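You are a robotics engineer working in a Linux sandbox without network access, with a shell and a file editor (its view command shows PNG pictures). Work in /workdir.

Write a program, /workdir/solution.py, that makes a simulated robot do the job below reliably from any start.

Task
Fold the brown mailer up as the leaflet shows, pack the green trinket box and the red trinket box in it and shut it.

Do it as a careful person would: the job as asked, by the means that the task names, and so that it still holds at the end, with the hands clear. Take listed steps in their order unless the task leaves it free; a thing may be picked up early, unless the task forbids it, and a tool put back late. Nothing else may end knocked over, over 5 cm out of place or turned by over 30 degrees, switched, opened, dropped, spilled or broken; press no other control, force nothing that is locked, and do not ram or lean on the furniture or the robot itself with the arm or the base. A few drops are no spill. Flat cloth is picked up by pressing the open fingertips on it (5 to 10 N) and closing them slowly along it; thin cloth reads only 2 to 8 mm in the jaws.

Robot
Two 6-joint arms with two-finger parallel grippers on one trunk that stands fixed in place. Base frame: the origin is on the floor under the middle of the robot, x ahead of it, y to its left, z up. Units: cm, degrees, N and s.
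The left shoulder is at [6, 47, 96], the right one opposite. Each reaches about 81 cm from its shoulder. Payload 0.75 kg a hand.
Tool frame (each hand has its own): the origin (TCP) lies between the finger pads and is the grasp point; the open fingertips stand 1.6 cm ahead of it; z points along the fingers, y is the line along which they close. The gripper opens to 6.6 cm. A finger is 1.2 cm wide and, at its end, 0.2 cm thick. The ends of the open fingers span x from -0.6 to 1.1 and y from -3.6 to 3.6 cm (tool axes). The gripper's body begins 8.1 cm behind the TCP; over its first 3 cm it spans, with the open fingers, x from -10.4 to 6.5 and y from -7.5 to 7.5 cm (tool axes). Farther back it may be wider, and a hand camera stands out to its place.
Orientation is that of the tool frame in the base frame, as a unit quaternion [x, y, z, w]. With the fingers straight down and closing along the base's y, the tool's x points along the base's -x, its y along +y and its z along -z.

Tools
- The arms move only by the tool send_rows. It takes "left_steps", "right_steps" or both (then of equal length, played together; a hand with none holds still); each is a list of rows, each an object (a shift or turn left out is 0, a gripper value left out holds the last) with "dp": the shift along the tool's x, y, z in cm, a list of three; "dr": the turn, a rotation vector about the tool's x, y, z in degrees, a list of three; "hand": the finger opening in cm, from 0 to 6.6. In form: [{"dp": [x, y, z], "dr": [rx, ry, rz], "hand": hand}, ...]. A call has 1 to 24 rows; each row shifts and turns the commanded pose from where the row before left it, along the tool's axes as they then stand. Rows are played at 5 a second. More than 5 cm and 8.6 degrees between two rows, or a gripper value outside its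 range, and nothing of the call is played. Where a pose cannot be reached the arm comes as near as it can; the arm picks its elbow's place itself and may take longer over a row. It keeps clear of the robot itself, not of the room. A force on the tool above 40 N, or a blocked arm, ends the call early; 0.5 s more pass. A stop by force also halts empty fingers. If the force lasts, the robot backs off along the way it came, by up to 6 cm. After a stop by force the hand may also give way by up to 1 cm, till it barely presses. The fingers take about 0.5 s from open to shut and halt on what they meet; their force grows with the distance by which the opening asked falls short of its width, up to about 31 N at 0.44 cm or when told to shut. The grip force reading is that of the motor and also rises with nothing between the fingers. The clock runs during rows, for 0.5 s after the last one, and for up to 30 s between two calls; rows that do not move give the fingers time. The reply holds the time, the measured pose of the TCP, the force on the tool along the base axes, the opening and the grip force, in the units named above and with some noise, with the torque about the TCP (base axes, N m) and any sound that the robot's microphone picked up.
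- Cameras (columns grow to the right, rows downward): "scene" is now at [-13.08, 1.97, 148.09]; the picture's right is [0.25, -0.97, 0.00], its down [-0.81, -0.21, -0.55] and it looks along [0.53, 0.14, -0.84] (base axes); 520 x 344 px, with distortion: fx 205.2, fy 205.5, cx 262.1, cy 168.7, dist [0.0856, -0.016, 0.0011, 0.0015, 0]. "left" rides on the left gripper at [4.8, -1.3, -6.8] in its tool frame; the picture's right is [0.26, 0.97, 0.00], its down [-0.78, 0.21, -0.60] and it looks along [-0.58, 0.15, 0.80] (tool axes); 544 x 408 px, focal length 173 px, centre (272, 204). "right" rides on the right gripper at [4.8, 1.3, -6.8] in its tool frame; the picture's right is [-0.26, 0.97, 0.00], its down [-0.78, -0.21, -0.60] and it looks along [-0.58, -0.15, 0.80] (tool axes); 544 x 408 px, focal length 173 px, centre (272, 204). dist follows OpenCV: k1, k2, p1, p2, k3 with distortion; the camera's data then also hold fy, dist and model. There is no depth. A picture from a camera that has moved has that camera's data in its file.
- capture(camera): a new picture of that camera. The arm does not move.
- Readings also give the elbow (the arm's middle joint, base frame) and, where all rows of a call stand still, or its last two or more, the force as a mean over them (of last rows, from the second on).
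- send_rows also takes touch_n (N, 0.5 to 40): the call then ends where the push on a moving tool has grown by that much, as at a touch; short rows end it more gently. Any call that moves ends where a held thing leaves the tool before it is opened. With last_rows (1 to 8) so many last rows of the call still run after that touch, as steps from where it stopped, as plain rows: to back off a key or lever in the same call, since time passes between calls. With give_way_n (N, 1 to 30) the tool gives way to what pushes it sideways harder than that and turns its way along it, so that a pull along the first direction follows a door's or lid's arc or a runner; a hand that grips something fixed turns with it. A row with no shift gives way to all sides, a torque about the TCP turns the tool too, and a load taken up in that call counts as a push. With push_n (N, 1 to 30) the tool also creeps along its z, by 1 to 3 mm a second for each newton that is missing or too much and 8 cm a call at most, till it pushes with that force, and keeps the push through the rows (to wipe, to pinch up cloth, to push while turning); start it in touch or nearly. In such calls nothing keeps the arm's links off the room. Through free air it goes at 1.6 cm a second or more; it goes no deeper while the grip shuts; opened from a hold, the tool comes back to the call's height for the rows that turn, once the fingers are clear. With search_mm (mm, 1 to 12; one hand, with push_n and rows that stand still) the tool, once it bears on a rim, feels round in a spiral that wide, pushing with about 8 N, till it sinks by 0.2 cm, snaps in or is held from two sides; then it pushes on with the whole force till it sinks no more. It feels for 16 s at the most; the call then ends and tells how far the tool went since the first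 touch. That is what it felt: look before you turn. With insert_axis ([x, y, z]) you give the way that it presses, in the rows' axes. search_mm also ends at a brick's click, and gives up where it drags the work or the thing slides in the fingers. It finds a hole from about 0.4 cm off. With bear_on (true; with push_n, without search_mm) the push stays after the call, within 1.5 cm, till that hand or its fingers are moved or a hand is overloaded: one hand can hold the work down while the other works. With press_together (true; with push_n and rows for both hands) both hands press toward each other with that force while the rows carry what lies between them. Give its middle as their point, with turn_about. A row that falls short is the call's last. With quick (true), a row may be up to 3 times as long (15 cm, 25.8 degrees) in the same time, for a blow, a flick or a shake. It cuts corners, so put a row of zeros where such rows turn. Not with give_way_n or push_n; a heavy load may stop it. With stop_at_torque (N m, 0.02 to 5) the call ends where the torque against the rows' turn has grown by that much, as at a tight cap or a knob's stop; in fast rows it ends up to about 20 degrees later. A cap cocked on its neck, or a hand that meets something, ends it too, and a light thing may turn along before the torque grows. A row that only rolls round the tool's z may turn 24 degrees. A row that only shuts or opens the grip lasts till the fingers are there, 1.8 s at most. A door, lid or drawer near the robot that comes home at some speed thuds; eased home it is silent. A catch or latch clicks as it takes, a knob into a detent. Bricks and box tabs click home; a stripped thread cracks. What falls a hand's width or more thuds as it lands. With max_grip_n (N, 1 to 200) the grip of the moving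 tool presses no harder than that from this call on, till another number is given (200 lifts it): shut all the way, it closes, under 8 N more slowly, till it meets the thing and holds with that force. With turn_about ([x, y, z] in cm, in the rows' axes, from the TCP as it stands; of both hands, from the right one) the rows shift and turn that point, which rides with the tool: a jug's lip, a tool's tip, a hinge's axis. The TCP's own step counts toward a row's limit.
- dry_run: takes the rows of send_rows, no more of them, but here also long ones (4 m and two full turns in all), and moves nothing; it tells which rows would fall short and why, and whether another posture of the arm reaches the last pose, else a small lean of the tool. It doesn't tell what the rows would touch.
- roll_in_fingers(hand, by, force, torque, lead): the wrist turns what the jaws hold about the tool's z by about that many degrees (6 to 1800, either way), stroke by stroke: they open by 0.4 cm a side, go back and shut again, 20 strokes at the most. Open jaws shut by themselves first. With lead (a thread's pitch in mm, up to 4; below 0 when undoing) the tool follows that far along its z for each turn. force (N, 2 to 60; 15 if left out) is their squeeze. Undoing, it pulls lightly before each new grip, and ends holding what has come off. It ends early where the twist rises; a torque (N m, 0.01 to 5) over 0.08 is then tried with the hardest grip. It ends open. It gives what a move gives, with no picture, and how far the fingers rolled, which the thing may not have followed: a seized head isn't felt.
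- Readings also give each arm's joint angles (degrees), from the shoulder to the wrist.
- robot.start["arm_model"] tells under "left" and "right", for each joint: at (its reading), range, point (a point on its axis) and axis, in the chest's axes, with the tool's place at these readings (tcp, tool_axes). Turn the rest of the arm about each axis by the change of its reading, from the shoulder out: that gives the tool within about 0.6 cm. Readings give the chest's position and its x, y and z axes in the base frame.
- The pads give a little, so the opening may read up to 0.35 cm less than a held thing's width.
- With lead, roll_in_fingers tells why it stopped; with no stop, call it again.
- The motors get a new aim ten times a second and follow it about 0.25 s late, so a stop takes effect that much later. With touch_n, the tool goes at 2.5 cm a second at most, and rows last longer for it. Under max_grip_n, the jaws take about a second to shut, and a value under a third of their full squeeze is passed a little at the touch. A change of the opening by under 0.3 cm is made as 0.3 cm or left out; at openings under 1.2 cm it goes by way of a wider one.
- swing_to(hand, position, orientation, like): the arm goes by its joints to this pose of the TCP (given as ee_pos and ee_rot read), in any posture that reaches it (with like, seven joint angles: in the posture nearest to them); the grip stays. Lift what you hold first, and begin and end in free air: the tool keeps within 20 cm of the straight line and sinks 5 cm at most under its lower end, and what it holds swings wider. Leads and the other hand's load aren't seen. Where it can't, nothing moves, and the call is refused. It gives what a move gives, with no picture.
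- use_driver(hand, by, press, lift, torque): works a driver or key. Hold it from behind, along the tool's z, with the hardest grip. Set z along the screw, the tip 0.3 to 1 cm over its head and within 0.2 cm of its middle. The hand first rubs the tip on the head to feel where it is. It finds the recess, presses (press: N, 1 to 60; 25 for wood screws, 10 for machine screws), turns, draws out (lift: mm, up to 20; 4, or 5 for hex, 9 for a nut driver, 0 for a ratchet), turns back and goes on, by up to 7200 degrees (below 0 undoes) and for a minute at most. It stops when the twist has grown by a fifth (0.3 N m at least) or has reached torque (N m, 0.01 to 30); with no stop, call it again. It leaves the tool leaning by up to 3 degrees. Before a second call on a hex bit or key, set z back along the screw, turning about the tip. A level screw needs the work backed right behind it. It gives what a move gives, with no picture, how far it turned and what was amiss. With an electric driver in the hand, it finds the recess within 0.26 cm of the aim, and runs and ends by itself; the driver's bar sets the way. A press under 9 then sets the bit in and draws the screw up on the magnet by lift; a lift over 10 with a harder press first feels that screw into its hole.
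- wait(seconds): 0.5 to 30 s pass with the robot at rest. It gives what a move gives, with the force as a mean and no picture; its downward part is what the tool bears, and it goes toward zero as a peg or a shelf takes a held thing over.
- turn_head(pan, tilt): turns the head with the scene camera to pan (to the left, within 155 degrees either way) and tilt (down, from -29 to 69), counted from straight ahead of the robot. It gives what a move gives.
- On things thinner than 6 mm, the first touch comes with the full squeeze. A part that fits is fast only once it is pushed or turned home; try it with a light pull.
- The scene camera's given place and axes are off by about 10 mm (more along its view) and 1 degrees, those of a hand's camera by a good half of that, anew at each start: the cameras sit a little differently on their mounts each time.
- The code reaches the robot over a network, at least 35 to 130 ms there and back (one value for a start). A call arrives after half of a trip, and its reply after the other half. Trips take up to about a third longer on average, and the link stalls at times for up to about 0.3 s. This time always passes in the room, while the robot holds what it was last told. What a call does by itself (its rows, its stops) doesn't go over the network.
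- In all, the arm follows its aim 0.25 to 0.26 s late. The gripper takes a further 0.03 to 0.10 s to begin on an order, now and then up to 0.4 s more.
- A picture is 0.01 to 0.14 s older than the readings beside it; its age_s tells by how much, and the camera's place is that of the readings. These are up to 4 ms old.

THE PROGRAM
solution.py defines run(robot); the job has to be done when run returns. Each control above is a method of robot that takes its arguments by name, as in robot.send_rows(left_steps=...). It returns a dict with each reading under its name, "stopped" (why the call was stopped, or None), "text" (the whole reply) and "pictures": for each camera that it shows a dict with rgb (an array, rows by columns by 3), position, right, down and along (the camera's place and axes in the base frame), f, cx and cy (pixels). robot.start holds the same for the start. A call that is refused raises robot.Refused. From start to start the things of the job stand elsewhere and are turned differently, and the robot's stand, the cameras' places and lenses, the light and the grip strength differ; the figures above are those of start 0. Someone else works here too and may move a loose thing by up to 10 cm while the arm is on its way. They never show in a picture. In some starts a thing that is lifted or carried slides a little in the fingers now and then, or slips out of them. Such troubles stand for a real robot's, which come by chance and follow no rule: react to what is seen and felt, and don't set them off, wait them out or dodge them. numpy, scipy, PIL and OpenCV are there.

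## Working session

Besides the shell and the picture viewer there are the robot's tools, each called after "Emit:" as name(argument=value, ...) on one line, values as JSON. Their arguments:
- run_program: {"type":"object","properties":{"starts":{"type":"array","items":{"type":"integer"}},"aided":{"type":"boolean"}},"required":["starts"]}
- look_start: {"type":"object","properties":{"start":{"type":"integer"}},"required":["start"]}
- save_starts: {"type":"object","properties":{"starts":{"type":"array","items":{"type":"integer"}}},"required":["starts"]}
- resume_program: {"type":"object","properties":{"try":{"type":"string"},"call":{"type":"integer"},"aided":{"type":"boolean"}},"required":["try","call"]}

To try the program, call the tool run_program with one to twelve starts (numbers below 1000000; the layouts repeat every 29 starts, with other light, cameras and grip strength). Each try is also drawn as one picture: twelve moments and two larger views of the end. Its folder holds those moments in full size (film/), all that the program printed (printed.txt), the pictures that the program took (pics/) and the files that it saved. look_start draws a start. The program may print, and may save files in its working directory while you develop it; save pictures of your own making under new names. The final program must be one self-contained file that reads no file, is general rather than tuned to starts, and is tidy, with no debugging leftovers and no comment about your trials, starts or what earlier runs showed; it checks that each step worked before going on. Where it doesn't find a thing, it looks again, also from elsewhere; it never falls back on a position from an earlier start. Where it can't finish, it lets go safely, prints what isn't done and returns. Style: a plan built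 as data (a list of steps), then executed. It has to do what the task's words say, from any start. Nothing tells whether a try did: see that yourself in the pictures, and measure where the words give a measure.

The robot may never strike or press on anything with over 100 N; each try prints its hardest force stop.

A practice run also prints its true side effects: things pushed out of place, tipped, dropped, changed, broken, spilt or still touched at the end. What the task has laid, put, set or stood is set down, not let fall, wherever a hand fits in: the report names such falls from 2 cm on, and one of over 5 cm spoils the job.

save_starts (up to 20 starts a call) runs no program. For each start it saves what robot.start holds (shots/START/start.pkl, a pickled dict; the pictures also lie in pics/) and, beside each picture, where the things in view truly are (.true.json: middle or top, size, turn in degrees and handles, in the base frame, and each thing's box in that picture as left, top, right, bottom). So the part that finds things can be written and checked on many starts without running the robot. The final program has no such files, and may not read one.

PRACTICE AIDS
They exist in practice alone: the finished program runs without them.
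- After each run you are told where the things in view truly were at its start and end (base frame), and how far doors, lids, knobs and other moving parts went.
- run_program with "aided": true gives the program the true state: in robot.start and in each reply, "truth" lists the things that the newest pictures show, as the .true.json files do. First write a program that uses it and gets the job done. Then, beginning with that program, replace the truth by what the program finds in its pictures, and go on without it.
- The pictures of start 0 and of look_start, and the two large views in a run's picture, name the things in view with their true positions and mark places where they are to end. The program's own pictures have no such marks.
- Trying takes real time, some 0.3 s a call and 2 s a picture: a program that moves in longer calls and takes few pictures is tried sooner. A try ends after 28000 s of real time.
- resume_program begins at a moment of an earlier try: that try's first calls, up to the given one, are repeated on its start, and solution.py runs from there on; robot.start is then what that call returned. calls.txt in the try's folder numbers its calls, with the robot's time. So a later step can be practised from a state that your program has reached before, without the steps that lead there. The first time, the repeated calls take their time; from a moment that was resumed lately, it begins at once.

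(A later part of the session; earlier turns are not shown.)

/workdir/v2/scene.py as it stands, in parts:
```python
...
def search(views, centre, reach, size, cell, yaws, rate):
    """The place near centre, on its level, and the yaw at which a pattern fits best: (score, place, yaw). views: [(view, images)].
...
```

```bash
cd /workdir; cat s2.sh s.sh; for s in 5 6 11; do echo "=== $s"; grep -n -A28 -m2 '## lift the front' runs/054_start$s/out.txt | cut -c1-210 | tail -32; done
```

```text
#!/bin/bash
# terse summary: steps (count) and troubles
for d in /workdir/runs/$1*; do echo "--- $(basename $d)"; python3 - $d <<'PY'
import sys,re
out=[];last=None
for l in open(sys.argv[1]+'/out.txt'):
    l=re.sub(' +',' ',l.strip())
    if l.startswith('##'):
        a=l.split(); key=''.join(x[0] for x in a[1:-1] if x not in('the','a'))[:5]
        out.append('%s@%s'%(a[1]+'-'+key[1:],a[-1]) if key!=last else '+'+a[-1]); last=key
    elif re.match('TROUBLE|NOROOM|GIVE|MOVED|HELD|\w*Error',l): out.append('{%s}'%l.replace('TROUBLE ','').replace('there is ','')[:48])
    elif l.startswith('END'): out.append(l)
    elif l.startswith('place') and not out[-1].endswith('P'): out[-1]+='P'
    elif 'WRONG' in l: out.append('<%s>'%l.split('fit')[1].replace('WRONG','').strip()[:60])
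print(' '.join(out))
PY
done
#!/bin/bash
# summary of runs: s.sh 052
for d in /workdir/runs/$1*; do echo "--- $(basename $d)"; grep -E "^##|=>|TROUBLE|NOROOM|GIVE|END|STOP|MOVED|Error|WRONG|HELD|mis |trinket|place" $d/out.txt | sed -E 's/ +/ /g; s/^## //; s/\| fit/|/' | awk '/^ ?=>/{print prev $0; prev=""; next} /^[a-z].* [0-9]+$/{if(prev)print prev; n=split($0,a," "); prev=a[n]" "a[1]" "a[3]" "a[4]; next} {if(prev)print prev; prev=""; print}' | cut -c1-${2:-190}; done
=== 5
34-    drag r72 [1.7 -15.0 0.3] e[14 -2 0] F[6 5 4] o0.0 g16 
35-    mis [1, 3, 0] 2
36-  =>  |45.3 12.1 -39 | fit 0.1 0.0 0.1 [257, 265, 54] 
37:## lift the front wall off the table 80
38-  here 109.5
39-  place 40.5 9.5 -74.0 3.6
40-  plan right cost 0.3 gap 1.00 z[0.0 0.2 -1.0] x[-0.6 0.7 0.2] hold [-10.7 1.3 0.2] z[0.0 0.0 -1.0]
41-    drag l96 [-11.2 0.2 0.3] e[1 -1 0] F[3 -3 5] o0.0 g15  |45.2 11.9 -42
42-    drag r96 [9.1 -10.6 0.6] e[0 -2 0] F[2 8 4] o0.0 g15 
43-    drag l97 [-11.2 0.5 0.3] e[1 -1 0] F[3 -4 5] o0.0 g14  |45.1 11.9 -43
44-    drag r97 [7.8 -12.9 0.3] e[3 -4 -3] F[3 8 3] o0.0 g15 
45-    drag l98 [-11.2 0.5 0.4] e[0 -4 0] F[3 -5 6] o0.0 g15 
46-    drag r98 [6.6 -14.5 0.3] e[7 -1 0] F[3 8 3] o0.0 g14 
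47-    drag l99 [-11.3 0.7 0.3] e[-2 -5 -1] F[-9 -5 21] o0.0 g15  |45.1 12.1 -43
48-    drag r99 [5.0 -16.3 0.3] e[9 -1 0] F[4 8 5] o0.0 g15 
49-    drag l100 [-10.8 0.9 0.3] e[-1 -3 0] F[-8 -3 8] o0.0 g15  |45.6 12.0 -43
50-    drag r100 [3.2 -18.0 0.3] e[9 -3 0] F[3 6 6] o0.0 g14 
51-    mis [1, 3, 0] 2
52-  =>  |45.7 12.0 -43 | fit 0.0 0.0 0.1 [274, 266, 51] 
53-## lift the front wall off the table 108
54-  here 109.5
55-  place 40.5 9.5 -74.0 3.6
56-  plan right cost 0.2 gap 1.00 z[-0.1 0.2 -1.0] x[0.7 0.7 0.1] hold [-11.1 0.5 0.2] z[0.0 0.0 -1.0]
57-    drag l123 [-11.2 0.1 0.3] e[0 -1 0] F[5 -2 5] o0.0 g17  |45.2 11.8 -46
58-    drag r123 [9.3 -10.3 0.5] e[1 0 0] F[3 9 4] o0.0 g17 
59-    drag l124 [-11.3 0.1 0.3] e[1 -2 0] F[4 -2 7] o0.0 g16  |45.0 11.7 -47
60-    drag r124 [8.0 -12.6 0.2] e[2 -3 -3] F[3 7 3] o0.0 g16 
61-    drag l125 [-11.3 0.1 0.3] e[2 -3 0] F[4 -3 4] o0.0 g17 
62-    drag r125 [7.3 -13.9 0.2] e[10 3 0] F[3 9 5] o0.0 g17 
63-    drag l126 [-11.3 0.1 0.3] e[0 -4 0] F[3 -2 7] o0.0 g16 
64-    drag r126 [6.0 -15.9 0.2] e[12 2 0] F[5 8 6] o0.0 g17 
65-    drag l127 [-11.3 0.1 0.3] e[-2 -4 0] F[-6 -2 17] o0.0 g16 
=== 6
29-    drag l71 [-5.3 5.2 0.4] e[-3 -1 0] F[-5 -4 8] o0.0 g26  |39.2 11.2 -77
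30-    drag r71 [16.0 -2.2 0.4] e[-11 -13 0] F[-1 -9 16] o0.0 g23 
31-  =>  |39.2 11.2 -77 | fit -0.1 0.0 0.0 [236, 242, 199] 
32:## lift the front wall off the table 78
33-  here 3.0
34-  plan right cost 2.8 gap 0.45 z[0.0 0.2 -1.0] x[1.0 0.0 0.0] hold [0.0 1.5 0.4] z[0.0 -0.5 -0.9]
35-    hold l87 [-0.1 1.7 0.7] e[0 0 0] F[0 -3 23] o0.0 g26 
36-    glance  | fit 0.0 0.0 -0.1 [82, 205, 202] 
37-  plan right cost 2.4 gap 0.45 z[0.0 0.2 -1.0] x[1.0 0.0 0.0] 
38-    land r99 [2.2 -8.6 0.5] e[0 0 2] F[10 -6 6] o6.0 g1 
39-    close 0.06 3.5 r101 [2.3 -8.3 0.5] e[2 2 1] F[3 -3 1] o5.1 g1 
40-    close 0.03 4.2 r102 [2.3 -8.5 0.5] e[2 1 1] F[5 -7 3] o4.7 g2 
41-    close -0.01 4.3 r103 [2.3 -8.5 0.4] e[1 1 1] F[6 -7 5] o4.7 g2 
42-    close -0.01 4.3 r104 [2.3 -8.5 0.4] e[2 1 1] F[7 -9 4] o4.7 g2 
43-    close 0.03 4.3 r105 [2.4 -8.6 0.4] e[2 -1 1] F[1 -11 7] o4.4 g5 
44-    close 0.04 4.3 r106 [2.4 -8.6 0.5] e[2 0 1] F[5 -17 5] o4.5 g7 
45-    pry r107 [2.4 -8.6 1.0] e[2 -2 -10] F[-7 -10 -4] o4.5 g7 F=6
46-    pry r108 [4.2 -4.5 4.0] e[20 26 -1] F[1 -2 0] o2.7 g0 F=0
47-  =>  |39.2 11.2 -77 | fit 0.0 -0.1 -0.1 [300, 266, 242] 
48-## lift the front wall off the table 115
49-  plan right cost 2.8 gap 0.45 z[0.0 0.2 -1.0] x[1.0 0.0 0.0] hold [0.0 1.5 0.4] z[0.0 -0.5 -0.9]
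50-    hold l123 [-0.5 1.5 0.6] e[0 0 0] F[10 5 22] o0.0 g26 
51-    glance  | fit -0.1 0.1 0.0 [81, 210, 201] 
52-  plan right cost 2.4 gap 0.45 z[0.0 0.2 -1.0] x[1.0 0.0 0.0] 
53-    land r133 [2.2 -8.5 0.5] e[0 1 2] F[2 -1 4] o6.0 g0 
54-    close 0.03 3.5 r135 [2.4 -8.3 0.5] e[1 1 0] F[-2 0 1] o5.1 g1 
55-    close 0.05 3.5 r136 [2.4 -8.5 0.5] e[2 0 1] F[2 -4 1] o4.8 g1 
56-    close 0.04 3.9 r137 [2.4 -8.4 0.5] e[1 0 1] F[-3 -1 2] o4.8 g2 
57-    close 0.03 4.3 r138 [2.4 -8.4 0.5] e[1 0 1] F[-1 -3 3] o4.8 g2 
58-    close 0.05 4.3 r139 [2.4 -8.6 0.5] e[2 -1 1] F[1 -10 3] o4.4 g4 
59-    close 0.07 4.8 r140 [2.4 -8.6 0.5] e[2 -2 1] F[-3 -13 3] o4.4 g6  |39.1 11.3 -76
60-    pry r141 [2.4 -8.5 1.6] e[2 -3 -4] F[0 -16 -3] o4.4 g7 F=12
=== 11
35-    drag l76 [-4.8 7.2 0.4] e[-2 -1 0] F[-8 -1 9] o0.0 g17  |40.7 10.3 -62
36-    drag r76 [6.6 -12.8 0.4] e[0 -1 0] F[-2 -5 9] o0.0 g17 
37-  =>  |40.8 10.3 -62 | fit 0.0 0.0 -0.1 [227, 247, 195] 
38:## lift the front wall off the table 84
39-  here 13.5
40-  place 40.5 9.5 -74.0 3.6
41-  plan right cost 0.1 gap 1.00 z[0.0 0.0 -1.0] x[-0.5 -0.9 0.0] hold [-10.2 1.9 0.2] z[0.0 0.0 -1.0]
42-    drag l94 [-10.8 0.6 0.4] e[-1 -3 0] F[-5 -6 12] o0.0 g18  |41.0 10.0 -66
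43-    drag r94 [9.9 -9.4 0.4] e[0 -1 0] F[-2 7 3] o0.0 g18 
44-    drag l95 [-10.2 1.8 0.4] e[0 -1 0] F[-3 -3 6] o0.0 g18  |41.2 9.8 -71
45-    drag r95 [9.2 -10.5 0.4] e[-1 -1 0] F[0 7 5] o0.0 g18 
46-  =>  |41.2 9.8 -71 | fit -0.1 0.0 0.0 [221, 247, 197] 
47-## lift the front wall off the table 102
48-  here 13.1
49-  place 39.0 9.5 -74.0 3.4
50-  plan right cost 0.0 gap 1.00 z[0.0 0.0 -1.0] x[-0.3 -0.9 0.0] hold [-4.6 16.4 0.2] z[0.0 0.0 -1.0]
51-    drag l118 [-4.6 16.6 0.5] e[1 2 0] F[2 5 5] o0.0 g18  |39.7 9.6 -73
52-    drag r118 [9.7 -10.3 0.4] e[0 1 0] F[-2 6 5] o0.0 g18 
53-  =>  |39.6 9.6 -74 | fit 0.0 0.0 0.0 [212, 245, 187] 
54-## lift the front wall off the table 127
55-  here 2.9
56-  plan right cost 2.8 gap 0.45 z[0.0 0.2 -1.0] x[1.0 0.0 0.0] hold [0.0 1.5 0.4] z[0.0 -0.5 -0.9]
57-    hold l134 [-0.1 1.6 0.7] e[0 0 0] F[-2 -3 22] o0.0 g17 
58-    glance  | fit 0.1 0.0 0.0 [119, 204, 199] 
59-  plan right cost 2.3 gap 0.45 z[0.0 0.2 -1.0] x[1.0 0.0 0.0] 
60-    land r144 [2.1 -8.6 0.7] e[-1 -1 3] F[9 -6 6] o6.0 g1 
61-    close 0.06 3.5 r146 [2.4 -8.4 0.6] e[3 2 0] F[2 -4 1] o5.1 g1 
62-    close 0.05 4.4 r147 [2.3 -8.7 0.6] e[2 -1 0] F[1 -4 3] o4.5 g2 
63-    close 0.04 4.8 r148 [2.3 -8.7 0.6] e[2 -1 1] F[0 -5 2] o4.5 g2 
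64-    close 0.02 5.0 r149 [2.3 -8.7 0.5] e[2 -1 1] F[3 -7 3] o4.5 g2 
65-    close 0.00 5.0 r150 [2.3 -8.8 0.5] e[2 -2 0] F[0 -9 5] o4.3 g4 
66-    close -0.02 5.0 r151 [2.3 -8.8 0.5] e[2 -2 0] F[0 -13 5] o4.3 g6 
```

```bash
cd /workdir/v2; cat rec.py | sed -n 1,200p | cut -c1-260
```

```text
import pickle, time, traceback, base64, sys
np.set_printoptions(precision=2, suppress=True, linewidth=200)
LOG = []; OUT = []; HEARD = []; WORLD = []; BASE = [0]; LOOKS = []; TRUTH = {}; SEEN = {}; T0 = time.time(); STATES = {}
RESUME = []; STOP = None; STEPS = [999]; OVERRIDE = False; DETAIL = True
def log(*a):
    if not OUT: OUT.append(open('out.txt', 'w', buffering=1))
    print(*a, file=OUT[0])
def record(rig, rep):
    HEARD.extend(l for l in rep.get('text', '').split('\n') if any(x in l.lower() for x in ('sound', 'hear', 'click', 'thud')))
    TRUTH.update({t['name']: dict(t, stamp=len(LOG)) for t in rep.get('truth', [])})
    LOG.append(({k: v for k, v in rep.items() if k not in ('text', 'pictures')}, {a.h: (a.q.copy(), getattr(a, 'goal', None)) for a in rig.arms}))
def save_log():
    log('END calls %d real %.0f s cpu %.0f s' % (len(LOG), time.time() - T0, time.process_time())); pickle.dump(LOG, open('log.pkl', 'wb')); pickle.dump(LOOKS, open('looks.pkl', 'wb')); pickle.dump(STATES, open('states.pkl', 'wb'))
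SHORT = {'front wall': 'F', 'back wall': 'B', 'lid': 'L', 'tuck flap': 'T'}
for _s in ('left', 'right'):
    for _n, _a in [('front ear', 'fe'), ('back ear', 'be'), ('outer wall', 'o'), ('wall top', 't'), ('inner wall', 'i'), ('lid wing', 'w')]:
        SHORT[_s + ' ' + _n] = _s[0] + _a
def angles(full=False):
    T = {t['name'].replace('brown mailer', '').strip() or 'floor': t for t in TRUTH.values()}
    new = {SHORT[n]: t['now'] for n, t in sorted(T.items()) if n in SHORT and abs(t['now'] - (0 if full else SEEN.get(SHORT[n], 0))) > (2.4 if full else 1.4)}; SEEN.update(new)
    s = ' '.join('%s=%.0f' % x for x in new.items())
    if 'floor' in T:
        f = T['floor']; x = np.r_[f['centre'][:2], f['yaw'] / 8, f['tilt'] / 8]
        if full or abs(x - SEEN.get('floor', 0)).max() > 0.12: SEEN['floor'] = x; s += ' |%s %.0f' % (fmt(f['centre'][:2]), f['yaw']) + (' t%d' % f['tilt'] if f['tilt'] else '')
    return s
def fmt(v, k=1): return ' '.join('%.*f' % (k, round(x, k) + 0.0) for x in v)
def trace(rig, a, tag='', shoot=False):
    if not DETAIL and not shoot: return
    ACTED[0] = len(LOG)
    m = WORLD[0].m; p, R = a.pose(); g, G = a.pose(a.goal); o = m.pos * [1, 1, 0] + TABLE_Z * UP
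    log('    %s %s%d [%s] e[%s] F[%s] o%.1f g%.0f' % (tag, a.h[0], BASE[0] + len(LOG) - 1, fmt((p - o) @ m.R), fmt((p - g) @ m.R * 10, 0), fmt(a.force @ m.R, 0), a.opening, a.squeeze), angles(), *HEARD); HEARD.clear()
def plain(m): return m.pos.copy(), m.R.copy(), m.ang.copy()
def state_of(rig, w):
    return pickle.dumps(([{k: getattr(a, k) for k in ('zero', 'base', 'tip', 'cam_p', 'cam_R', 'sag', 'side', 'load', 'goal', 'planted', 'cmd')} for a in rig.arms], rig.head, dict(w.__dict__, m=plain(w.m)), [plain(x) for x in LAST]))
def checkpoint(rig, w): STATES[BASE[0] + len(LOG) - 1] = state_of(rig, w)
def resumed(robot):
    if RESUME: robot.start = robot.wait(seconds=0.5)
def restore(rig, w):
    WORLD[:] = [w]
    if not RESUME: return False
    states = [(c, pickle.loads(base64.b64decode(x))) for c, x in RESUME]
    call, (arms, rig.head, d, last) = min(states, key=lambda s: sum(abs(x['goal'] - a.q).sum() for a, x in zip(rig.arms, s[1][0])))
    BASE[0] = call + 1; w.__dict__.update(d); w.m = Mailer(*d['m']); LAST[:] = [Mailer(*x) for x in last]; w.tries.clear()
    for a, x in zip(rig.arms, arms): a.__dict__.update(x)
    rig.picture('scene')
    return True
def stop_here(step, w):
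    STEPS[0] -= 1
    return STEPS[0] <= 0 or STOP and STOP in step.what and step.done(w)
def pack_view(v):
    return dict(png=cv2.imencode('.png', v.rgb)[1], f=v.f, c=v.c, dist=v.dist, eye=v.eye.copy(), axes=v.axes.copy(), info=v.info, hidden=cv2.imencode('.png', v.hidden)[1], h=v.arm and v.arm.h)
def unpack_view(d):
    v = View(dict(rgb=cv2.imdecode(d['png'], 1), f=d['f'][0], fy=d['f'][1], cx=d['c'][0] + 0.5, cy=d['c'][1] + 0.5, dist=d['dist']), d['eye'], d['axes']); v.info = d['info']; v.hidden = cv2.imdecode(d['hidden'], 0); v.arm = d['h']; v.classify()
    return v
LAST = []; ACTED = [0]
def truth_prior(w, since):
    fresh = [t for t in TRUTH.values() if t['stamp'] >= since]; base = LAST[0].copy() if LAST else w.m.copy(); base.ang = w.m.ang.copy()
    t = true_mailer(fresh, base); m = (LAST[1] if LAST else w.m).copy(); m.ang = t.ang.copy()
    if LAST: m.pos = m.pos + m.R @ LAST[0].R.T @ (t.pos - LAST[0].pos); m.R = t.R @ LAST[0].R.T @ m.R
    return t, m, [SHORT[n] for n in (x['name'].replace('brown mailer', '').strip() for x in fresh) if n in SHORT]
def watched(rig, w, views, doubt, kind, work):
    entry = dict(kind=kind, call=BASE[0] + len(LOG) - 1, views=[pack_view(v) for v in views], m=plain(w.m), doubt=doubt, truth=dict(TRUTH), things=dict(w.things), packed=set(w.packed), edge=w.edge); LOOKS.append(entry)
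    before = w.m; ok = work(); entry['got'] = entry['best'] = plain(w.m)
    if kind == 'still': return ok
    if not TRUTH:
        log('  =>' if kind == 'look' else '    glance', *['%s=%.0f' % (n, w.m[n]) for n in NAMES[1:] if (abs(w.m[n]) > 3 if kind == 'look' else abs(w.m[n] - before[n]) > 3)], '|%s %.0f' % (fmt(w.m.pos[:2]), w.m.yaw), [int(v.support) for v in views]); return ok
    t, prior, fresh = truth_prior(w, ACTED[0] + 2 if kind == 'look' else len(LOG) - 5); d = w.m.ang - prior.ang; off = np.r_[(w.m.pos - prior.pos)[:2], w.m.yaw - prior.yaw]; entry['fresh'] = fresh
    wrong = abs(d).max() > 12 or abs(off * [1, 1, 0.25]).max() > 0.8; support = [int(v.support) for v in views]
    if wrong and OVERRIDE:
        m = fit(prior, views, {'*': 1.5})[0]; m.ang = (m.ang + prior.ang) / 2; w.m = Mailer(m.pos, Rz(m.yaw), m.ang); ok = True
    entry['best'] = w.m.pos.copy(), w.m.R.copy(), prior.ang
    if kind == 'look' and abs(off * [1, 1, 0.25]).max() < 0.8: LAST[:] = t, w.m.copy()
    log('  =>' if kind == 'look' else '    glance', angles(kind == 'look'), '| fit', fmt(off), support, *['%s%+.0f' % (n, x) for n, x in zip(NAMES, d) if abs(x) > 3], 'WRONG' * int(wrong))
    return ok
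def against_truth(w, name, c, yaw):
    t = TRUTH.get(name + ' trinket box')
    if not t: return '[%s] %.0f' % (fmt(c), yaw)
    if not LAST: return '[%s] %.0f true [%s] %.0f' % (fmt(c), yaw, fmt(t['centre']), t['yaw'])
    A = LAST[1].R @ LAST[0].R.T; e = LAST[1].pos + A @ (np.array(t['centre']) - LAST[0].pos); e[2] = t['centre'][2]
    return 'err [%s] %.0f in mailer [%s] %.0f tilt %s' % (fmt(c - e), (yaw - t['yaw'] - yaw_of(A) + 90) % 180 - 90, fmt((e - w.m.pos) @ w.m.R), (t['yaw'] + yaw_of(A) - w.m.yaw + 90) % 180 - 90, t.get('tilt'))
def keep_view(w, v): LOOKS.append(dict(kind='trinket', call=BASE[0] + len(LOG) - 1, views=[pack_view(v)], m=plain(w.m), truth=dict(TRUTH), things=dict(w.things)))
def overlay(v, m, k=2):
    im = cv2.resize(v.rgb, None, fx=k, fy=k, interpolation=cv2.INTER_CUBIC)
    ix, u, n, behind = outline(v, m.frames())
    for p, bh in zip(u, behind): cv2.circle(im, tuple(np.round((p + .5) * k - .5).astype(int).tolist()), 1, (0, 0, 255) if bh else (255, 0, 0), -1)
    return im
def true_mailer(truth, m=None):
    T = {t['name'].replace('brown mailer', '').strip() or 'floor': t for t in truth}
    m = Mailer([0, 0, 0], np.eye(3)) if m is None else m.copy()
    if 'floor' in T: m.pos = np.r_[T['floor']['centre'][:2], TABLE_Z + THICK / 2]; m.R = Rz(T['floor']['yaw'])
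    for n, t in T.items():
        if n in SHORT: m[SHORT[n]] = t['now']
    if 'floor' in T and T['floor']['tilt'] == 0:
        fl = [(np.array(t['centre'][:2]), n) for n, t in T.items() if n in SHORT and not np.any(abs(m.ang[LINEAGE[IDX[SHORT[n]]]]) > 1)]
        if len(fl) > 3:
            CEN = dict(F=(0, -8.3), B=(0, 8.3), L=(0, 16.44), T=(0, 24.2), rfe=(10.46, -8.17), rbe=(10.46, 8.17), ro=(11, 0), rt=(13.98, 0), ri=(16.9, 0), rw=(9.13, 16.55))
            CEN.update({'l' + k[1:]: (-x, y) for k, (x, y) in list(CEN.items()) if k[0] == 'r'})
            A = np.array([complex(*CEN[SHORT[n]]) for p, n in fl] + [0]); B = np.array([complex(*p) for p, n in fl] + [complex(*m.pos[:2])])
            r = ((B - B.mean()) * np.conj(A - A.mean())).sum(); r /= abs(r); c = B.mean() - r * A.mean()
            m.pos[:2] = c.real, c.imag; m.R = Rz(np.degrees(np.angle(r)))
    return m
def describe(w, s):
    m = w.m; k = s.marks[1]; h = s.hold
    log('  plan', s.arm.h, 'cost %.1f gap %.2f z[%s] x[%s]' % (s.cost, s.gap, fmt(k.R[:, 2] @ m.R), fmt(k.R[:, 0] @ m.R)), 'hold [%s] z[%s]' % (fmt((h.marks[-1].p - m.pos) @ m.R), fmt(h.marks[-1].R[:, 2] @ m.R)) if h else '')
def why(w, options, other=None, top=3):
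    out = []; fails = {}
    for cost, a, make, counted in options:
        marks = make(); qs = joints_for(a, marks)
        if not qs:
            for i, k in enumerate(marks):
                q = a.solve(k.p, k.R); bad = 'far' if q is None else ','.join('q%d' % j for j in range(6) if not LIMITS[j, 0] <= q[j] <= LIMITS[j, 1])
                if bad: fails[a.h[0] + str(i) + bad] = fails.get(a.h[0] + str(i) + bad, 0) + 1; break
            continue
        P = [Posture(a, q, k.opening) for k, q in zip(marks, qs)]
        G = [(g, i, n) for i, (k, p) in enumerate(zip(marks, P)) for n, g in zip(['table', 'card'] + list(w.things), w.gaps(p, cloud_of(k.m), k.touch))] + [(p.apart(other), i, 'other') for i, (k, p) in enumerate(zip(marks, P)) if other and not k.alone]
        g, i, n = min(G)
        if n == 'card':
            k = marks[i]; X, own = cloud_of(k.m); f, b = hand_gaps((X - k.p) @ k.R, k.opening); f = np.where([NAMES[j] in k.touch for j in own], 9, f - 0.4); b = b - 0.7
            n = ('finger-' + NAMES[own[f.argmin()]]) if f.min() < b.min() else 'body-' + NAMES[own[b.argmin()]]
        out.append((-min(g, 0.3) * 10 + cost - counted + max(map(strain, qs)), '%s c%.1f s%.1f gap %.2f mark %d %s z[%s] x[%s] last z[%s]' % (a.h, cost - counted, max(map(strain, qs)), g, i, n, fmt(marks[1].R[:, 2] @ w.m.R), fmt(marks[1].R[:, 0] @ w.m.R), fmt(
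    log('  ', len(out), 'reachable;', str(fails)[:100])
    for _, s in sorted(out)[:top]: log('   ', s)
```

```bash
cd /workdir; cat > /tmp/pr.py <<'E'
import sys,re,glob
for d in sorted(glob.glob('/workdir/runs/%s*'%sys.argv[1])):
    on=False
    print('---',d[-12:])
    for l in open(d+'/out.txt'):
        l=re.sub(' +',' ',l.strip())
        if l.startswith('##'): on=sys.argv[2] in l; row=[]
        if not on: continue
        if l.startswith('plan'): pl=' '.join(l.split()[1:2]+l.split()[6:12])
        if l.startswith('close'): last=l
        if l.startswith('land'): land=re.search(r'e\[.*?\]',l)[0]
        if re.match('pry|more',l): row.append(re.sub(r'^\w+ \w+ \[.*?\] ','',l))
        if l.startswith('TROUBLE'): row.append(l[:30])
        if l.startswith('=>') and row: print(pl,land,'|',re.sub(r'^close','',last)[:75] if 'last' in dir() else '','||',' ; '.join(row)[:130],l.split('|')[0]); row=[]
E
python3 /tmp/pr.py 054 'front wall off' | cut -c1-260 | head -60
```

```text
--- s/054_start0
right z[0.0 0.2 -1.0] x[-1.0 0.0 0.0] e[-1 0 3] |  0.03 5.3 r106 [2.3 -8.8 0.5] e[2 -3 1] F[-1 -15 5] o4.1 g7 || e[3 -3 -7] F[-2 -12 -4] o4.1 g7 F=10 ; e[19 22 4] F[6 -5 1] o2.3 g0 F=4 => F=4 
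right z[0.0 0.2 -1.0] x[-1.0 0.0 0.0] e[-1 0 2] |  0.14 5.9 r144 [2.5 -8.7 0.6] e[4 -1 2] F[-1 -14 2] o4.1 g7 || e[3 -1 -2] F[-1 -12 -3] o4.1 g5 F=19 ; e[3 1 1] F[1 -7 3] o3.4 g2 F=53 => F=24 
--- /054_start10
right z[0.0 0.2 -1.0] x[1.0 0.0 0.0] e[-2 1 3] |  -0.00 4.7 r105 [2.3 -8.8 0.5] e[2 -3 0] F[3 -17 1] o4.2 g5 || e[1 -4 -4] F[-4 -8 -4] o4.2 g6 F=14 ; e[16 12 5] F[4 -5 1] o2.0 g0 F=0 => 
right z[0.0 0.2 -1.0] x[-1.0 0.0 0.0] e[0 2 3] |  -0.00 3.5 r142 [2.4 -8.8 0.5] e[2 -5 0] F[-1 -15 0] o4.3 g6 || e[2 -6 -6] F[-3 -13 -5] o4.3 g6 F=11 |35.2 13.2 -52 ; e[18 11 4] F[4 -7 0] o2.4 g0 => F=11 
right z[0.0 0.2 -1.0] x[1.0 0.0 0.0] e[0 0 3] |  -0.01 6.3 r178 [2.4 -8.7 0.4] e[2 -2 0] F[-3 -11 6] o4.0 g6 || e[3 -2 -4] F[1 -13 2] o3.2 g4 F=44 ; e[4 -1 -1] F[3 -12 2] o2.4 g3 F=58 => F=26 
--- /054_start11
right z[0.0 0.2 -1.0] x[1.0 0.0 0.0] e[-1 -1 3] |  -0.02 5.0 r151 [2.3 -8.8 0.5] e[2 -2 0] F[0 -13 5] o4.3 g6 || e[2 -3 -7] F[-2 -13 -4] o4.3 g6 F=10 |39.7 9.5 -73 ; e[18 22 3] F[3 -3 1] o2.0 g0 F=0 => 
right z[0.0 0.2 -1.0] x[1.0 0.0 0.0] e[-1 0 3] |  -0.04 6.5 r185 [2.2 -8.6 0.5] e[1 -1 0] F[5 -18 3] o4.6 g6 || e[2 -2 -5] F[-3 -11 -5] o4.6 g6 F=11 ; e[18 22 4] F[5 -5 1] o2.5 g0 F=0 => 
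right z[0.0 0.2 -1.0] x[1.0 0.0 0.0] e[0 1 3] |  0.02 5.1 r221 [2.5 -8.6 0.5] e[3 -1 1] F[-1 -14 4] o4.6 g7 || e[4 -2 -6] F[-2 -12 -4] o4.6 g6 F=10 |39.8 9.5 -72 ; e[20 22 3] F[6 -6 0] o2.6 g0 F=0 => 
right z[0.0 0.2 -1.0] x[1.0 0.0 0.0] e[2 0 3] |  -0.03 4.0 r254 [2.7 -8.5 0.5] e[3 0 0] F[0 -14 2] o4.7 g6 || e[5 -2 -9] F[-1 -13 -4] o4.7 g7 F=8 ; e[19 22 3] F[5 -4 0] o2.8 g0 F=0 => 
right z[0.0 0.2 -1.0] x[1.0 0.0 0.0] e[1 -1 3] |  0.02 3.8 r290 [2.6 -8.7 0.5] e[3 -1 1] F[-1 -14 1] o4.4 g7 || e[5 -2 -7] F[0 -14 -4] o4.4 g6 F=10 ; e[20 20 3] F[7 -5 1] o2.6 g0 F=0 => 
right z[0.0 0.2 -1.0] x[1.0 0.0 0.0] e[0 0 3] |  -0.02 5.7 r327 [2.6 -8.7 0.5] e[3 -2 0] F[0 -15 4] o4.4 g6 || e[4 -3 -5] F[-1 -14 -4] o4.4 g7 F=12 ; e[19 20 5] F[6 -6 0] o2.8 g0 F=0 => 
--- /054_start13
right z[0.0 0.2 -1.0] x[-1.0 0.0 0.0] e[-2 -1 3] |  0.08 5.0 r106 [2.2 -8.8 0.6] e[2 -3 1] F[2 -16 2] o4.1 g6 || e[0 -4 -5] F[-3 -11 -5] o4.1 g6 F=12 |40.3 12.1 -68 ; e[18 17 6] F[7 -7 0] o2.4 g0 F=0 => 
right z[0.0 0.2 -1.0] x[-1.0 0.0 0.0] e[0 1 3] |  -0.02 4.3 r143 [2.4 -8.6 0.5] e[2 -2 0] F[6 -21 4] o4.5 g6 || e[2 -4 -9] F[-3 -12 -5] o4.5 g6 F=8 ; e[20 20 3] F[7 -8 1] o2.8 g0 => F=7 
right z[0.0 0.2 -1.0] x[-1.0 0.0 0.0] e[0 -1 3] |  0.07 4.0 r177 [2.7 -8.7 0.5] e[4 -1 1] F[5 -19 2] o4.2 g7 || e[5 -1 -4] F[-1 -12 -3] o4.1 g4 F=29 ; e[5 3 2] F[3 -9 2] o2.7 g2 F=60 => F=28 
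--- s/054_start3
right z[0.0 0.2 -1.0] x[1.0 0.0 0.0] e[0 0 2] |  0.05 7.4 r106 [2.3 -8.6 0.5] e[1 -1 1] F[-2 -12 6] o4.4 g6 || e[1 -2 -5] F[-4 -10 -5] o4.4 g6 F=12 ; e[18 21 4] F[5 -5 1] o2.5 g0 F=0 => 
right z[-0.1 0.2 -1.0] x[1.0 0.0 -0.1] e[-1 2 3] |  0.06 5.2 r143 [2.3 -8.4 0.6] e[1 -1 1] F[-2 -13 2] o4.8 g7 || e[0 -3 -5] F[-2 -11 -3] o4.8 g6 F=12 ; e[17 22 4] F[4 -3 0] o3.1 g0 F=1 => 
right z[0.0 0.2 -1.0] x[-1.0 0.0 0.0] e[1 1 2] |  0.06 5.7 r182 [-2.0 -8.5 0.5] e[2 0 1] F[-4 -11 6] o4.6 g7 || e[2 -2 -6] F[-2 -11 -4] o4.6 g6 F=10 ; e[18 23 4] F[7 -6 0] o3.1 g0 F=2 => 
right z[0.0 0.2 -1.0] x[1.0 0.0 0.0] e[1 0 2] |  0.03 6.7 r221 [2.5 -8.5 0.5] e[2 0 1] F[1 -15 6] o4.5 g6 || e[3 -2 -6] F[-2 -13 -4] o4.5 g6 F=12 ; e[3 -6 -9] F[4 -11 0] o4.5 g4 F=34 ; e[3 1 -5] F[-2 -4 -3] o4.0 g2 F=51 => F=21 
--- s/054_start5
right z[0.0 0.2 -1.0] x[-1.0 0.0 0.0] e[0 -1 3] |  0.01 3.5 r228 [2.6 -8.7 0.5] e[4 -1 1] F[-4 -10 1] o4.5 g6 || e[4 -3 -6] F[-1 -14 -4] o4.4 g6 F=11 ; e[20 14 3] F[2 -3 1] o1.8 g0 F=0 => 
right z[0.0 0.2 -1.0] x[-1.0 0.0 0.0] e[-1 1 3] |  0.03 4.7 r265 [2.3 -8.4 0.6] e[2 0 1] F[-2 -14 3] o5.0 g6 || e[2 -2 -5] F[-7 -6 -4] o4.9 g6 F=12 ; e[19 15 5] F[4 -8 2] o2.9 g0 F=0 => 
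right z[0.0 0.2 -1.0] x[-1.0 0.0 0.0] e[-3 2 3] |  0.02 3.5 r305 [2.0 -8.5 0.6] e[0 -2 1] F[3 -18 2] o4.8 g6 |42.9 10.0 -62 || e[-1 -5 -6] F[-4 -9 -4] o4.4 g5 F=10 ; e[19 14 4] F[4 -6 2] o1.9 g0 F=0 => 
right z[0.0 0.2 -1.0] x[-1.0 0.0 0.0] e[0 2 3] |  0.02 3.5 r345 [2.2 -8.6 0.5] e[1 -2 1] F[3 -19 1] o4.6 g6 || e[0 -4 -8] F[-3 -11 -5] o4.6 g6 F=8 ; e[18 13 2] F[5 -8 1] o3.1 g0 F=0 => 
right z[0.0 0.2 -1.0] x[-1.0 0.0 0.0] e[0 2 3] |  -0.01 5.4 r388 [2.0 -8.6 0.5] e[-1 -3 0] F[2 -18 2] o4.6 g6 || e[-1 -4 -7] F[-3 -11 -4] o4.6 g6 F=10 |43.1 10.0 -61 ; e[19 15 6] F[5 -7 1] o2.8 g0 F=0 => 
--- s/054_start6
right z[0.0 0.2 -1.0] x[1.0 0.0 0.0] e[0 0 2] |  0.04 4.3 r106 [2.4 -8.6 0.5] e[2 0 1] F[5 -17 5] o4.5 g7 || e[2 -2 -10] F[-7 -10 -4] o4.5 g7 F=6 ; e[20 26 -1] F[1 -2 0] o2.7 g0 F=0 => 
right z[0.0 0.2 -1.0] x[1.0 0.0 0.0] e[0 1 2] |  0.07 4.8 r140 [2.4 -8.6 0.5] e[2 -2 1] F[-3 -13 3] o4.4 g6 |39.1 11.3 -76 || e[2 -3 -4] F[0 -16 -3] o4.4 g7 F=12 ; e[22 27 4] F[7 -5 1] o2.7 g0 F=0 => 
right z[0.0 0.2 -1.0] x[1.0 0.0 0.0] e[-1 2 2] |  0.02 4.0 r171 [2.3 -8.4 0.5] e[2 -1 1] F[0 -15 5] o4.7 g8 || e[1 -3 -6] F[-1 -13 -3] o4.7 g6 F=10 ; e[20 26 3] F[4 -3 0] o2.1 g0 F=0 => 
right z[0.0 0.2 -1.0] x[1.0 0.0 0.0] e[1 -1 2] |  0.08 4.0 r206 [2.6 -8.8 0.4] e[4 -2 1] F[7 -18 0] o4.0 g6 || e[5 -2 -7] F[-6 -9 -4] o4.1 g8 F=10 ; e[21 24 2] F[6 -6 0] o1.9 g0 F=-0 => 
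right z[0.0 0.2 -1.0] x[-1.0 0.0 0.0] e[-1 1 2] |  0.04 3.8 r245 [2.2 -8.5 0.4] e[1 -1 1] F[4 -17 4] o4.5 g7 || e[0 -3 -8] F[-2 -14 -3] o4.4 g6 F=8 |39.3 11.3 -75 ; e[21 25 1] F[7 -5 1] o3.0 g0 F=0 => 
right z[0.0 0.2 -1.0] x[-1.0 0.0 0.0] e[-1 1 2] |  0.09 4.5 r281 [2.2 -8.5 0.5] e[1 -1 1] F[2 -17 1] o4.5 g6 || e[1 -2 -4] F[-2 -12 -4] o4.5 g6 F=13 ; e[19 26 5] F[5 -4 0] o1.7 g0 F=0 => 
right z[0.0 0.2 -1.0] x[1.0 0.0 0.0] e[-3 1 4] |  0.12 13.4 r316 [3.1 -6.8 0.4] e[12 16 0] F[3 -5 6] o0.0 g10 || TROUBLE the finger missed the  => 
--- s/054_start8
right z[0.0 0.2 -1.0] x[-1.0 0.0 0.0] e[0 1 2] |  0.03 5.5 r107 [2.4 -8.5 0.5] e[1 0 1] F[-2 -14 2] o4.7 g6 || e[2 -2 -4] F[-2 -11 -5] o4.6 g5 F=13 ; e[19 21 5] F[7 -6 1] o3.3 g0 F=1 => 
right z[0.0 0.2 -1.0] x[-1.0 0.0 0.0] e[-2 2 4] |  0.02 3.5 r146 [2.0 -8.5 0.7] e[0 -2 1] F[-3 -13 2] o4.7 g6 || e[-2 -2 -2] F[-3 -10 -5] o4.6 g6 F=16 ; e[17 20 6] F[6 -7 1] o2.7 g0 F=2 => 
right z[0.0 0.2 -1.0] x[-1.0 0.0 0.0] e[-1 0 2] |  0.01 3.5 r186 [2.2 -8.7 0.5] e[1 -2 1] F[-4 -10 4] o4.2 g8 || e[0 -3 -4] F[-3 -11 -3] o4.2 g5 F=15 ; e[1 -5 -4] F[5 -11 0] o4.1 g3 F=40 ; e[1 -2 -1] F[-2 -6 -3] o3.1 g2 F=54 => F=24 
```

```bash
cd /workdir; cat > /tmp/sec.py <<'E'
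import sys,re
# sec.py RUN START from to [filter regex]
d='/workdir/runs/%03d_start%s/out.txt'%(int(sys.argv[1]),sys.argv[2]); a,b=int(sys.argv[3]),int(sys.argv[4]); on=False; skip=sys.argv[5] if len(sys.argv)>5 else None
for l in open(d):
    l=re.sub(' +',' ',l.strip())
    if l.startswith('##'): on=a<=int(l.split()[-1])<=b
    if on and not (skip and re.match(skip,l)): print(l[:200])
E
./s2.sh 054 2>/dev/null | grep -A1 -E 'start(0|3|8|10|13)$' | cut -c1-1100
```

```text
--- 054_start0
lift-fwot@56P +79 +117 raise-fw@155 lift-beah@197 crease-te@233 raise-bw@273 fold-rbei@314P +330 fold-rfei@362 fold-lfei@404 lift-rsfo@441 raise-row@473 roll-riwo@507 {NOROOM no room for the hand} +536P +556 <0.0 0.0 -0.2 [174, 183, 185] F+7 rt+18 ri-16> press-rwh@602 +618 lift-lsfo@638 +669 {NOROOM no room for the hand} +686 {NOROOM no room for the hand} +702 +739 {NOROOM no room for the hand} +755 {NOROOM no room for the hand} +771 {NOROOM no room for the hand} +787 {NOROOM no room for the hand} +803 {NOROOM no room for the hand} +820 {NOROOM no room for the hand} +840 {NOROOM no room for the hand} +860 {NOROOM no room for the hand} +877 {NOROOM no room for the hand} raise-low@894 roll-liwo@935 press-lwh@973 pack-ftb@987 pack-stb@1029 {NOROOM no room for the hand} +1037 {NOROOM no room for the hand} +1046 {NOROOM no room for the hand} +1055 {NOROOM no room for the hand} +1064 {NOROOM no room for the hand} +1073 {NOROOM no room for the hand} +1082 {NOROOM no room for the hand} +1091 {NOROOM no room for the hand} +1100 {NOROOM no room for the hand} +1109 {NOROOM no room for the hand}
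--- 054_start10
lift-fwot@53P +80 +115 +152 raise-fw@189 lift-beah@227 crease-te@267 raise-bw@305 fold-rbei@346P +367 fold-rfei@401 fold-lfei@444 lift-rsfo@481 raise-row@516 roll-riwo@546 <-0.1 -0.3 0.2 [115, 184, 240] F+7 rt+14 ri-13> press-rwh@598 lift-lsfo@613P +633 +665 raise-low@693 roll-liwo@727 press-lwh@770 pack-ftb@785 {stopped in row 1 (left hand): the arm was blocke} +809 {the green trinket box is nowhere to be seen} +862 pack-stb@869 fold-llw@908 fold-rlw@947 fold-tf@990 tuck-li@1020 <-0.1 0.0 0.8 [243, 298, 248] T-6 lw+20 rw+7> +1060 <0.0 0.1 -0.7 [220, 239, 206] T-5 lw+21 rw+6> +1095 <0.0 0.0 -0.1 [225, 230, 174] T-6 lw+21 rw+6> +1136 <-0.1 0.0 0.7 [207, 172, 168] lw+21 rw+7> +1178 <0.1 0.0 0.0 [193, 172, 208] lw+21 rw+6> +1220 <0.0 0.0 -0.3 [215, 208, 190] lw+20 rw+6> +1263 <0.0 0.0 0.3 [218, 195, 169] lw+20 rw+6> +1301 {GIVE UP could not tuck the lid in} END calls 1302 real 2374 s cpu 275 s
--
--- 054_start13
lift-fwot@55P +83 +116 +153 raise-fw@188 lift-beah@224 crease-te@263 raise-bw@299 fold-rbei@339P +358 fold-rfei@391 fold-lfei@431 lift-rsfo@474 raise-row@507 roll-riwo@539 press-rwh@592 lift-lsfo@604 raise-low@638 roll-liwo@672 press-lwh@708 pack-ftb@724 pack-stb@759 {NOROOM no room for the hand} +766 {NOROOM no room for the hand} +773 {NOROOM no room for the hand} +781 {NOROOM no room for the hand} +790 {NOROOM no room for the hand} +797 {NOROOM no room for the hand} +806 {NOROOM no room for the hand} +815 {NOROOM no room for the hand} +824 {NOROOM no room for the hand} +831 {NOROOM no room for the hand} +838 {NOROOM no room for the hand} +845 {NOROOM no room for the hand} +852 {NOROOM no room for the hand} +859 {NOROOM no room for the hand} +866 {NOROOM no room for the hand} +873 {GIVE UP could not pack the second trinket box} END calls 874 real 1858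 s cpu 306 s
--- 054_start3
lift-fwot@53P +80 +116 +152 +192 raise-fw@233 lift-beah@275 crease-te@308 raise-bw@344 fold-rbei@386P +405 fold-rfei@437 fold-lfei@480 lift-rsfo@516 raise-row@553 roll-riwo@595 <0.0 -0.1 -0.3 [162, 152, 220] F+7 rt+20 ri-16> press-rwh@644 <-0.3 0.0 -0.4 [117, 154, 170] F+7 L+3 rt+20 ri-15> +657 <-0.2 0.0 0.5 [140, 166, 173] F+7 L+7 rt+20 ri-15> +670 <-0.1 0.0 -0.2 [147, 168, 168] F+7 B-7 L+7 rt+19 ri-14> lift-lsfo@686P <-0.3 0.1 -0.3 [185, 57, 194] F+15 B-8 L+10 T+4 lbe-3 lo+9 rb> roll-riwo@708 <0.6 -0.1 0.6 [34, 43, 202] F+15 B-5 L+7 lo+5 lw+3 rbe+7 ri-2> <0.8 1.7 1.8 [65, 157, 56] F+28 B-37 L+6 T+3 lbe+22 lo+4 rfe+> <3.5 -1.3 0.2 [41, 126, 78] F-7 B-46 L+10 T+4 lfe-4 lbe+22 lo> <4.2 -1.6 0.8 [47, 39, 155] F-24 B-46 L+4 T+6 lbe+29 rfe+8 rb> {GIVE UP the mailer does not look as it should} END calls 771 real 1583 s cpu 245 s
--
--- 054_start8
lift-fwot@56P +82 +118 +157 raise-fw@198 lift-beah@241 crease-te@271 raise-bw@307 fold-rbei@346P +368 fold-rfei@405 fold-lfei@445 lift-rsfo@490 raise-row@522 roll-riwo@558 <0.0 0.0 -0.4 [188, 157, 186] ro-4 rt+27 ri-26> +609 <0.1 -0.2 -0.2 [75, 131, 157] ri-26> <1.1 0.5 4.9 [47, 56, 99] F-19 B+10 rbe+12 ro-4 rt+55 ri-51 r> raise-fw@661P <0.2 0.0 0.5 [165, 213, 140] rbe+8 ro-4 rt+52 ri-54> +684P {NOROOM no room for both hands} <0.0 0.0 0.0 [175, 199, 136] rbe+6 ro-4 rt+53 ri-53> +689P {NOROOM no room for both hands} <0.0 0.0 0.0 [182, 200, 139] ro-4 rt+53 ri-53> +694P {NOROOM no room for both hands} <-0.1 0.0 -0.1 [182, 218, 134] rfe-4 ro-4 rt+53 ri-53> roll-riwo@700 <0.1 0.0 0.5 [63, 171, 118] ri-54> {the right hand is held up} <-0.2 0.0 0.3 [172, 166, 111] rfe-4 rbe-4 ro-5 rt+46 ri-45> +736 <0.2 0.1 0.1 [129, 200, 192] ro-5 rt+57 ri-55> +790 <0.2 0.1 0.1 [12, 107, 117] F-3 ri-54 rw+3> <2.0 -2.3 11.5 [55,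 25, 62] F+23 L+4 lbe-24 lw-5 rbe+18 ro+19> <-0.1 -0.1 -0.6 [144, 128, 80] ro-8 rt+77 ri-71> +847 {NOROOM no room for both hands} <0.0 0.0 -0.1 [160, 94, 70] ro-7 rt+76 ri-72> +852P 
```

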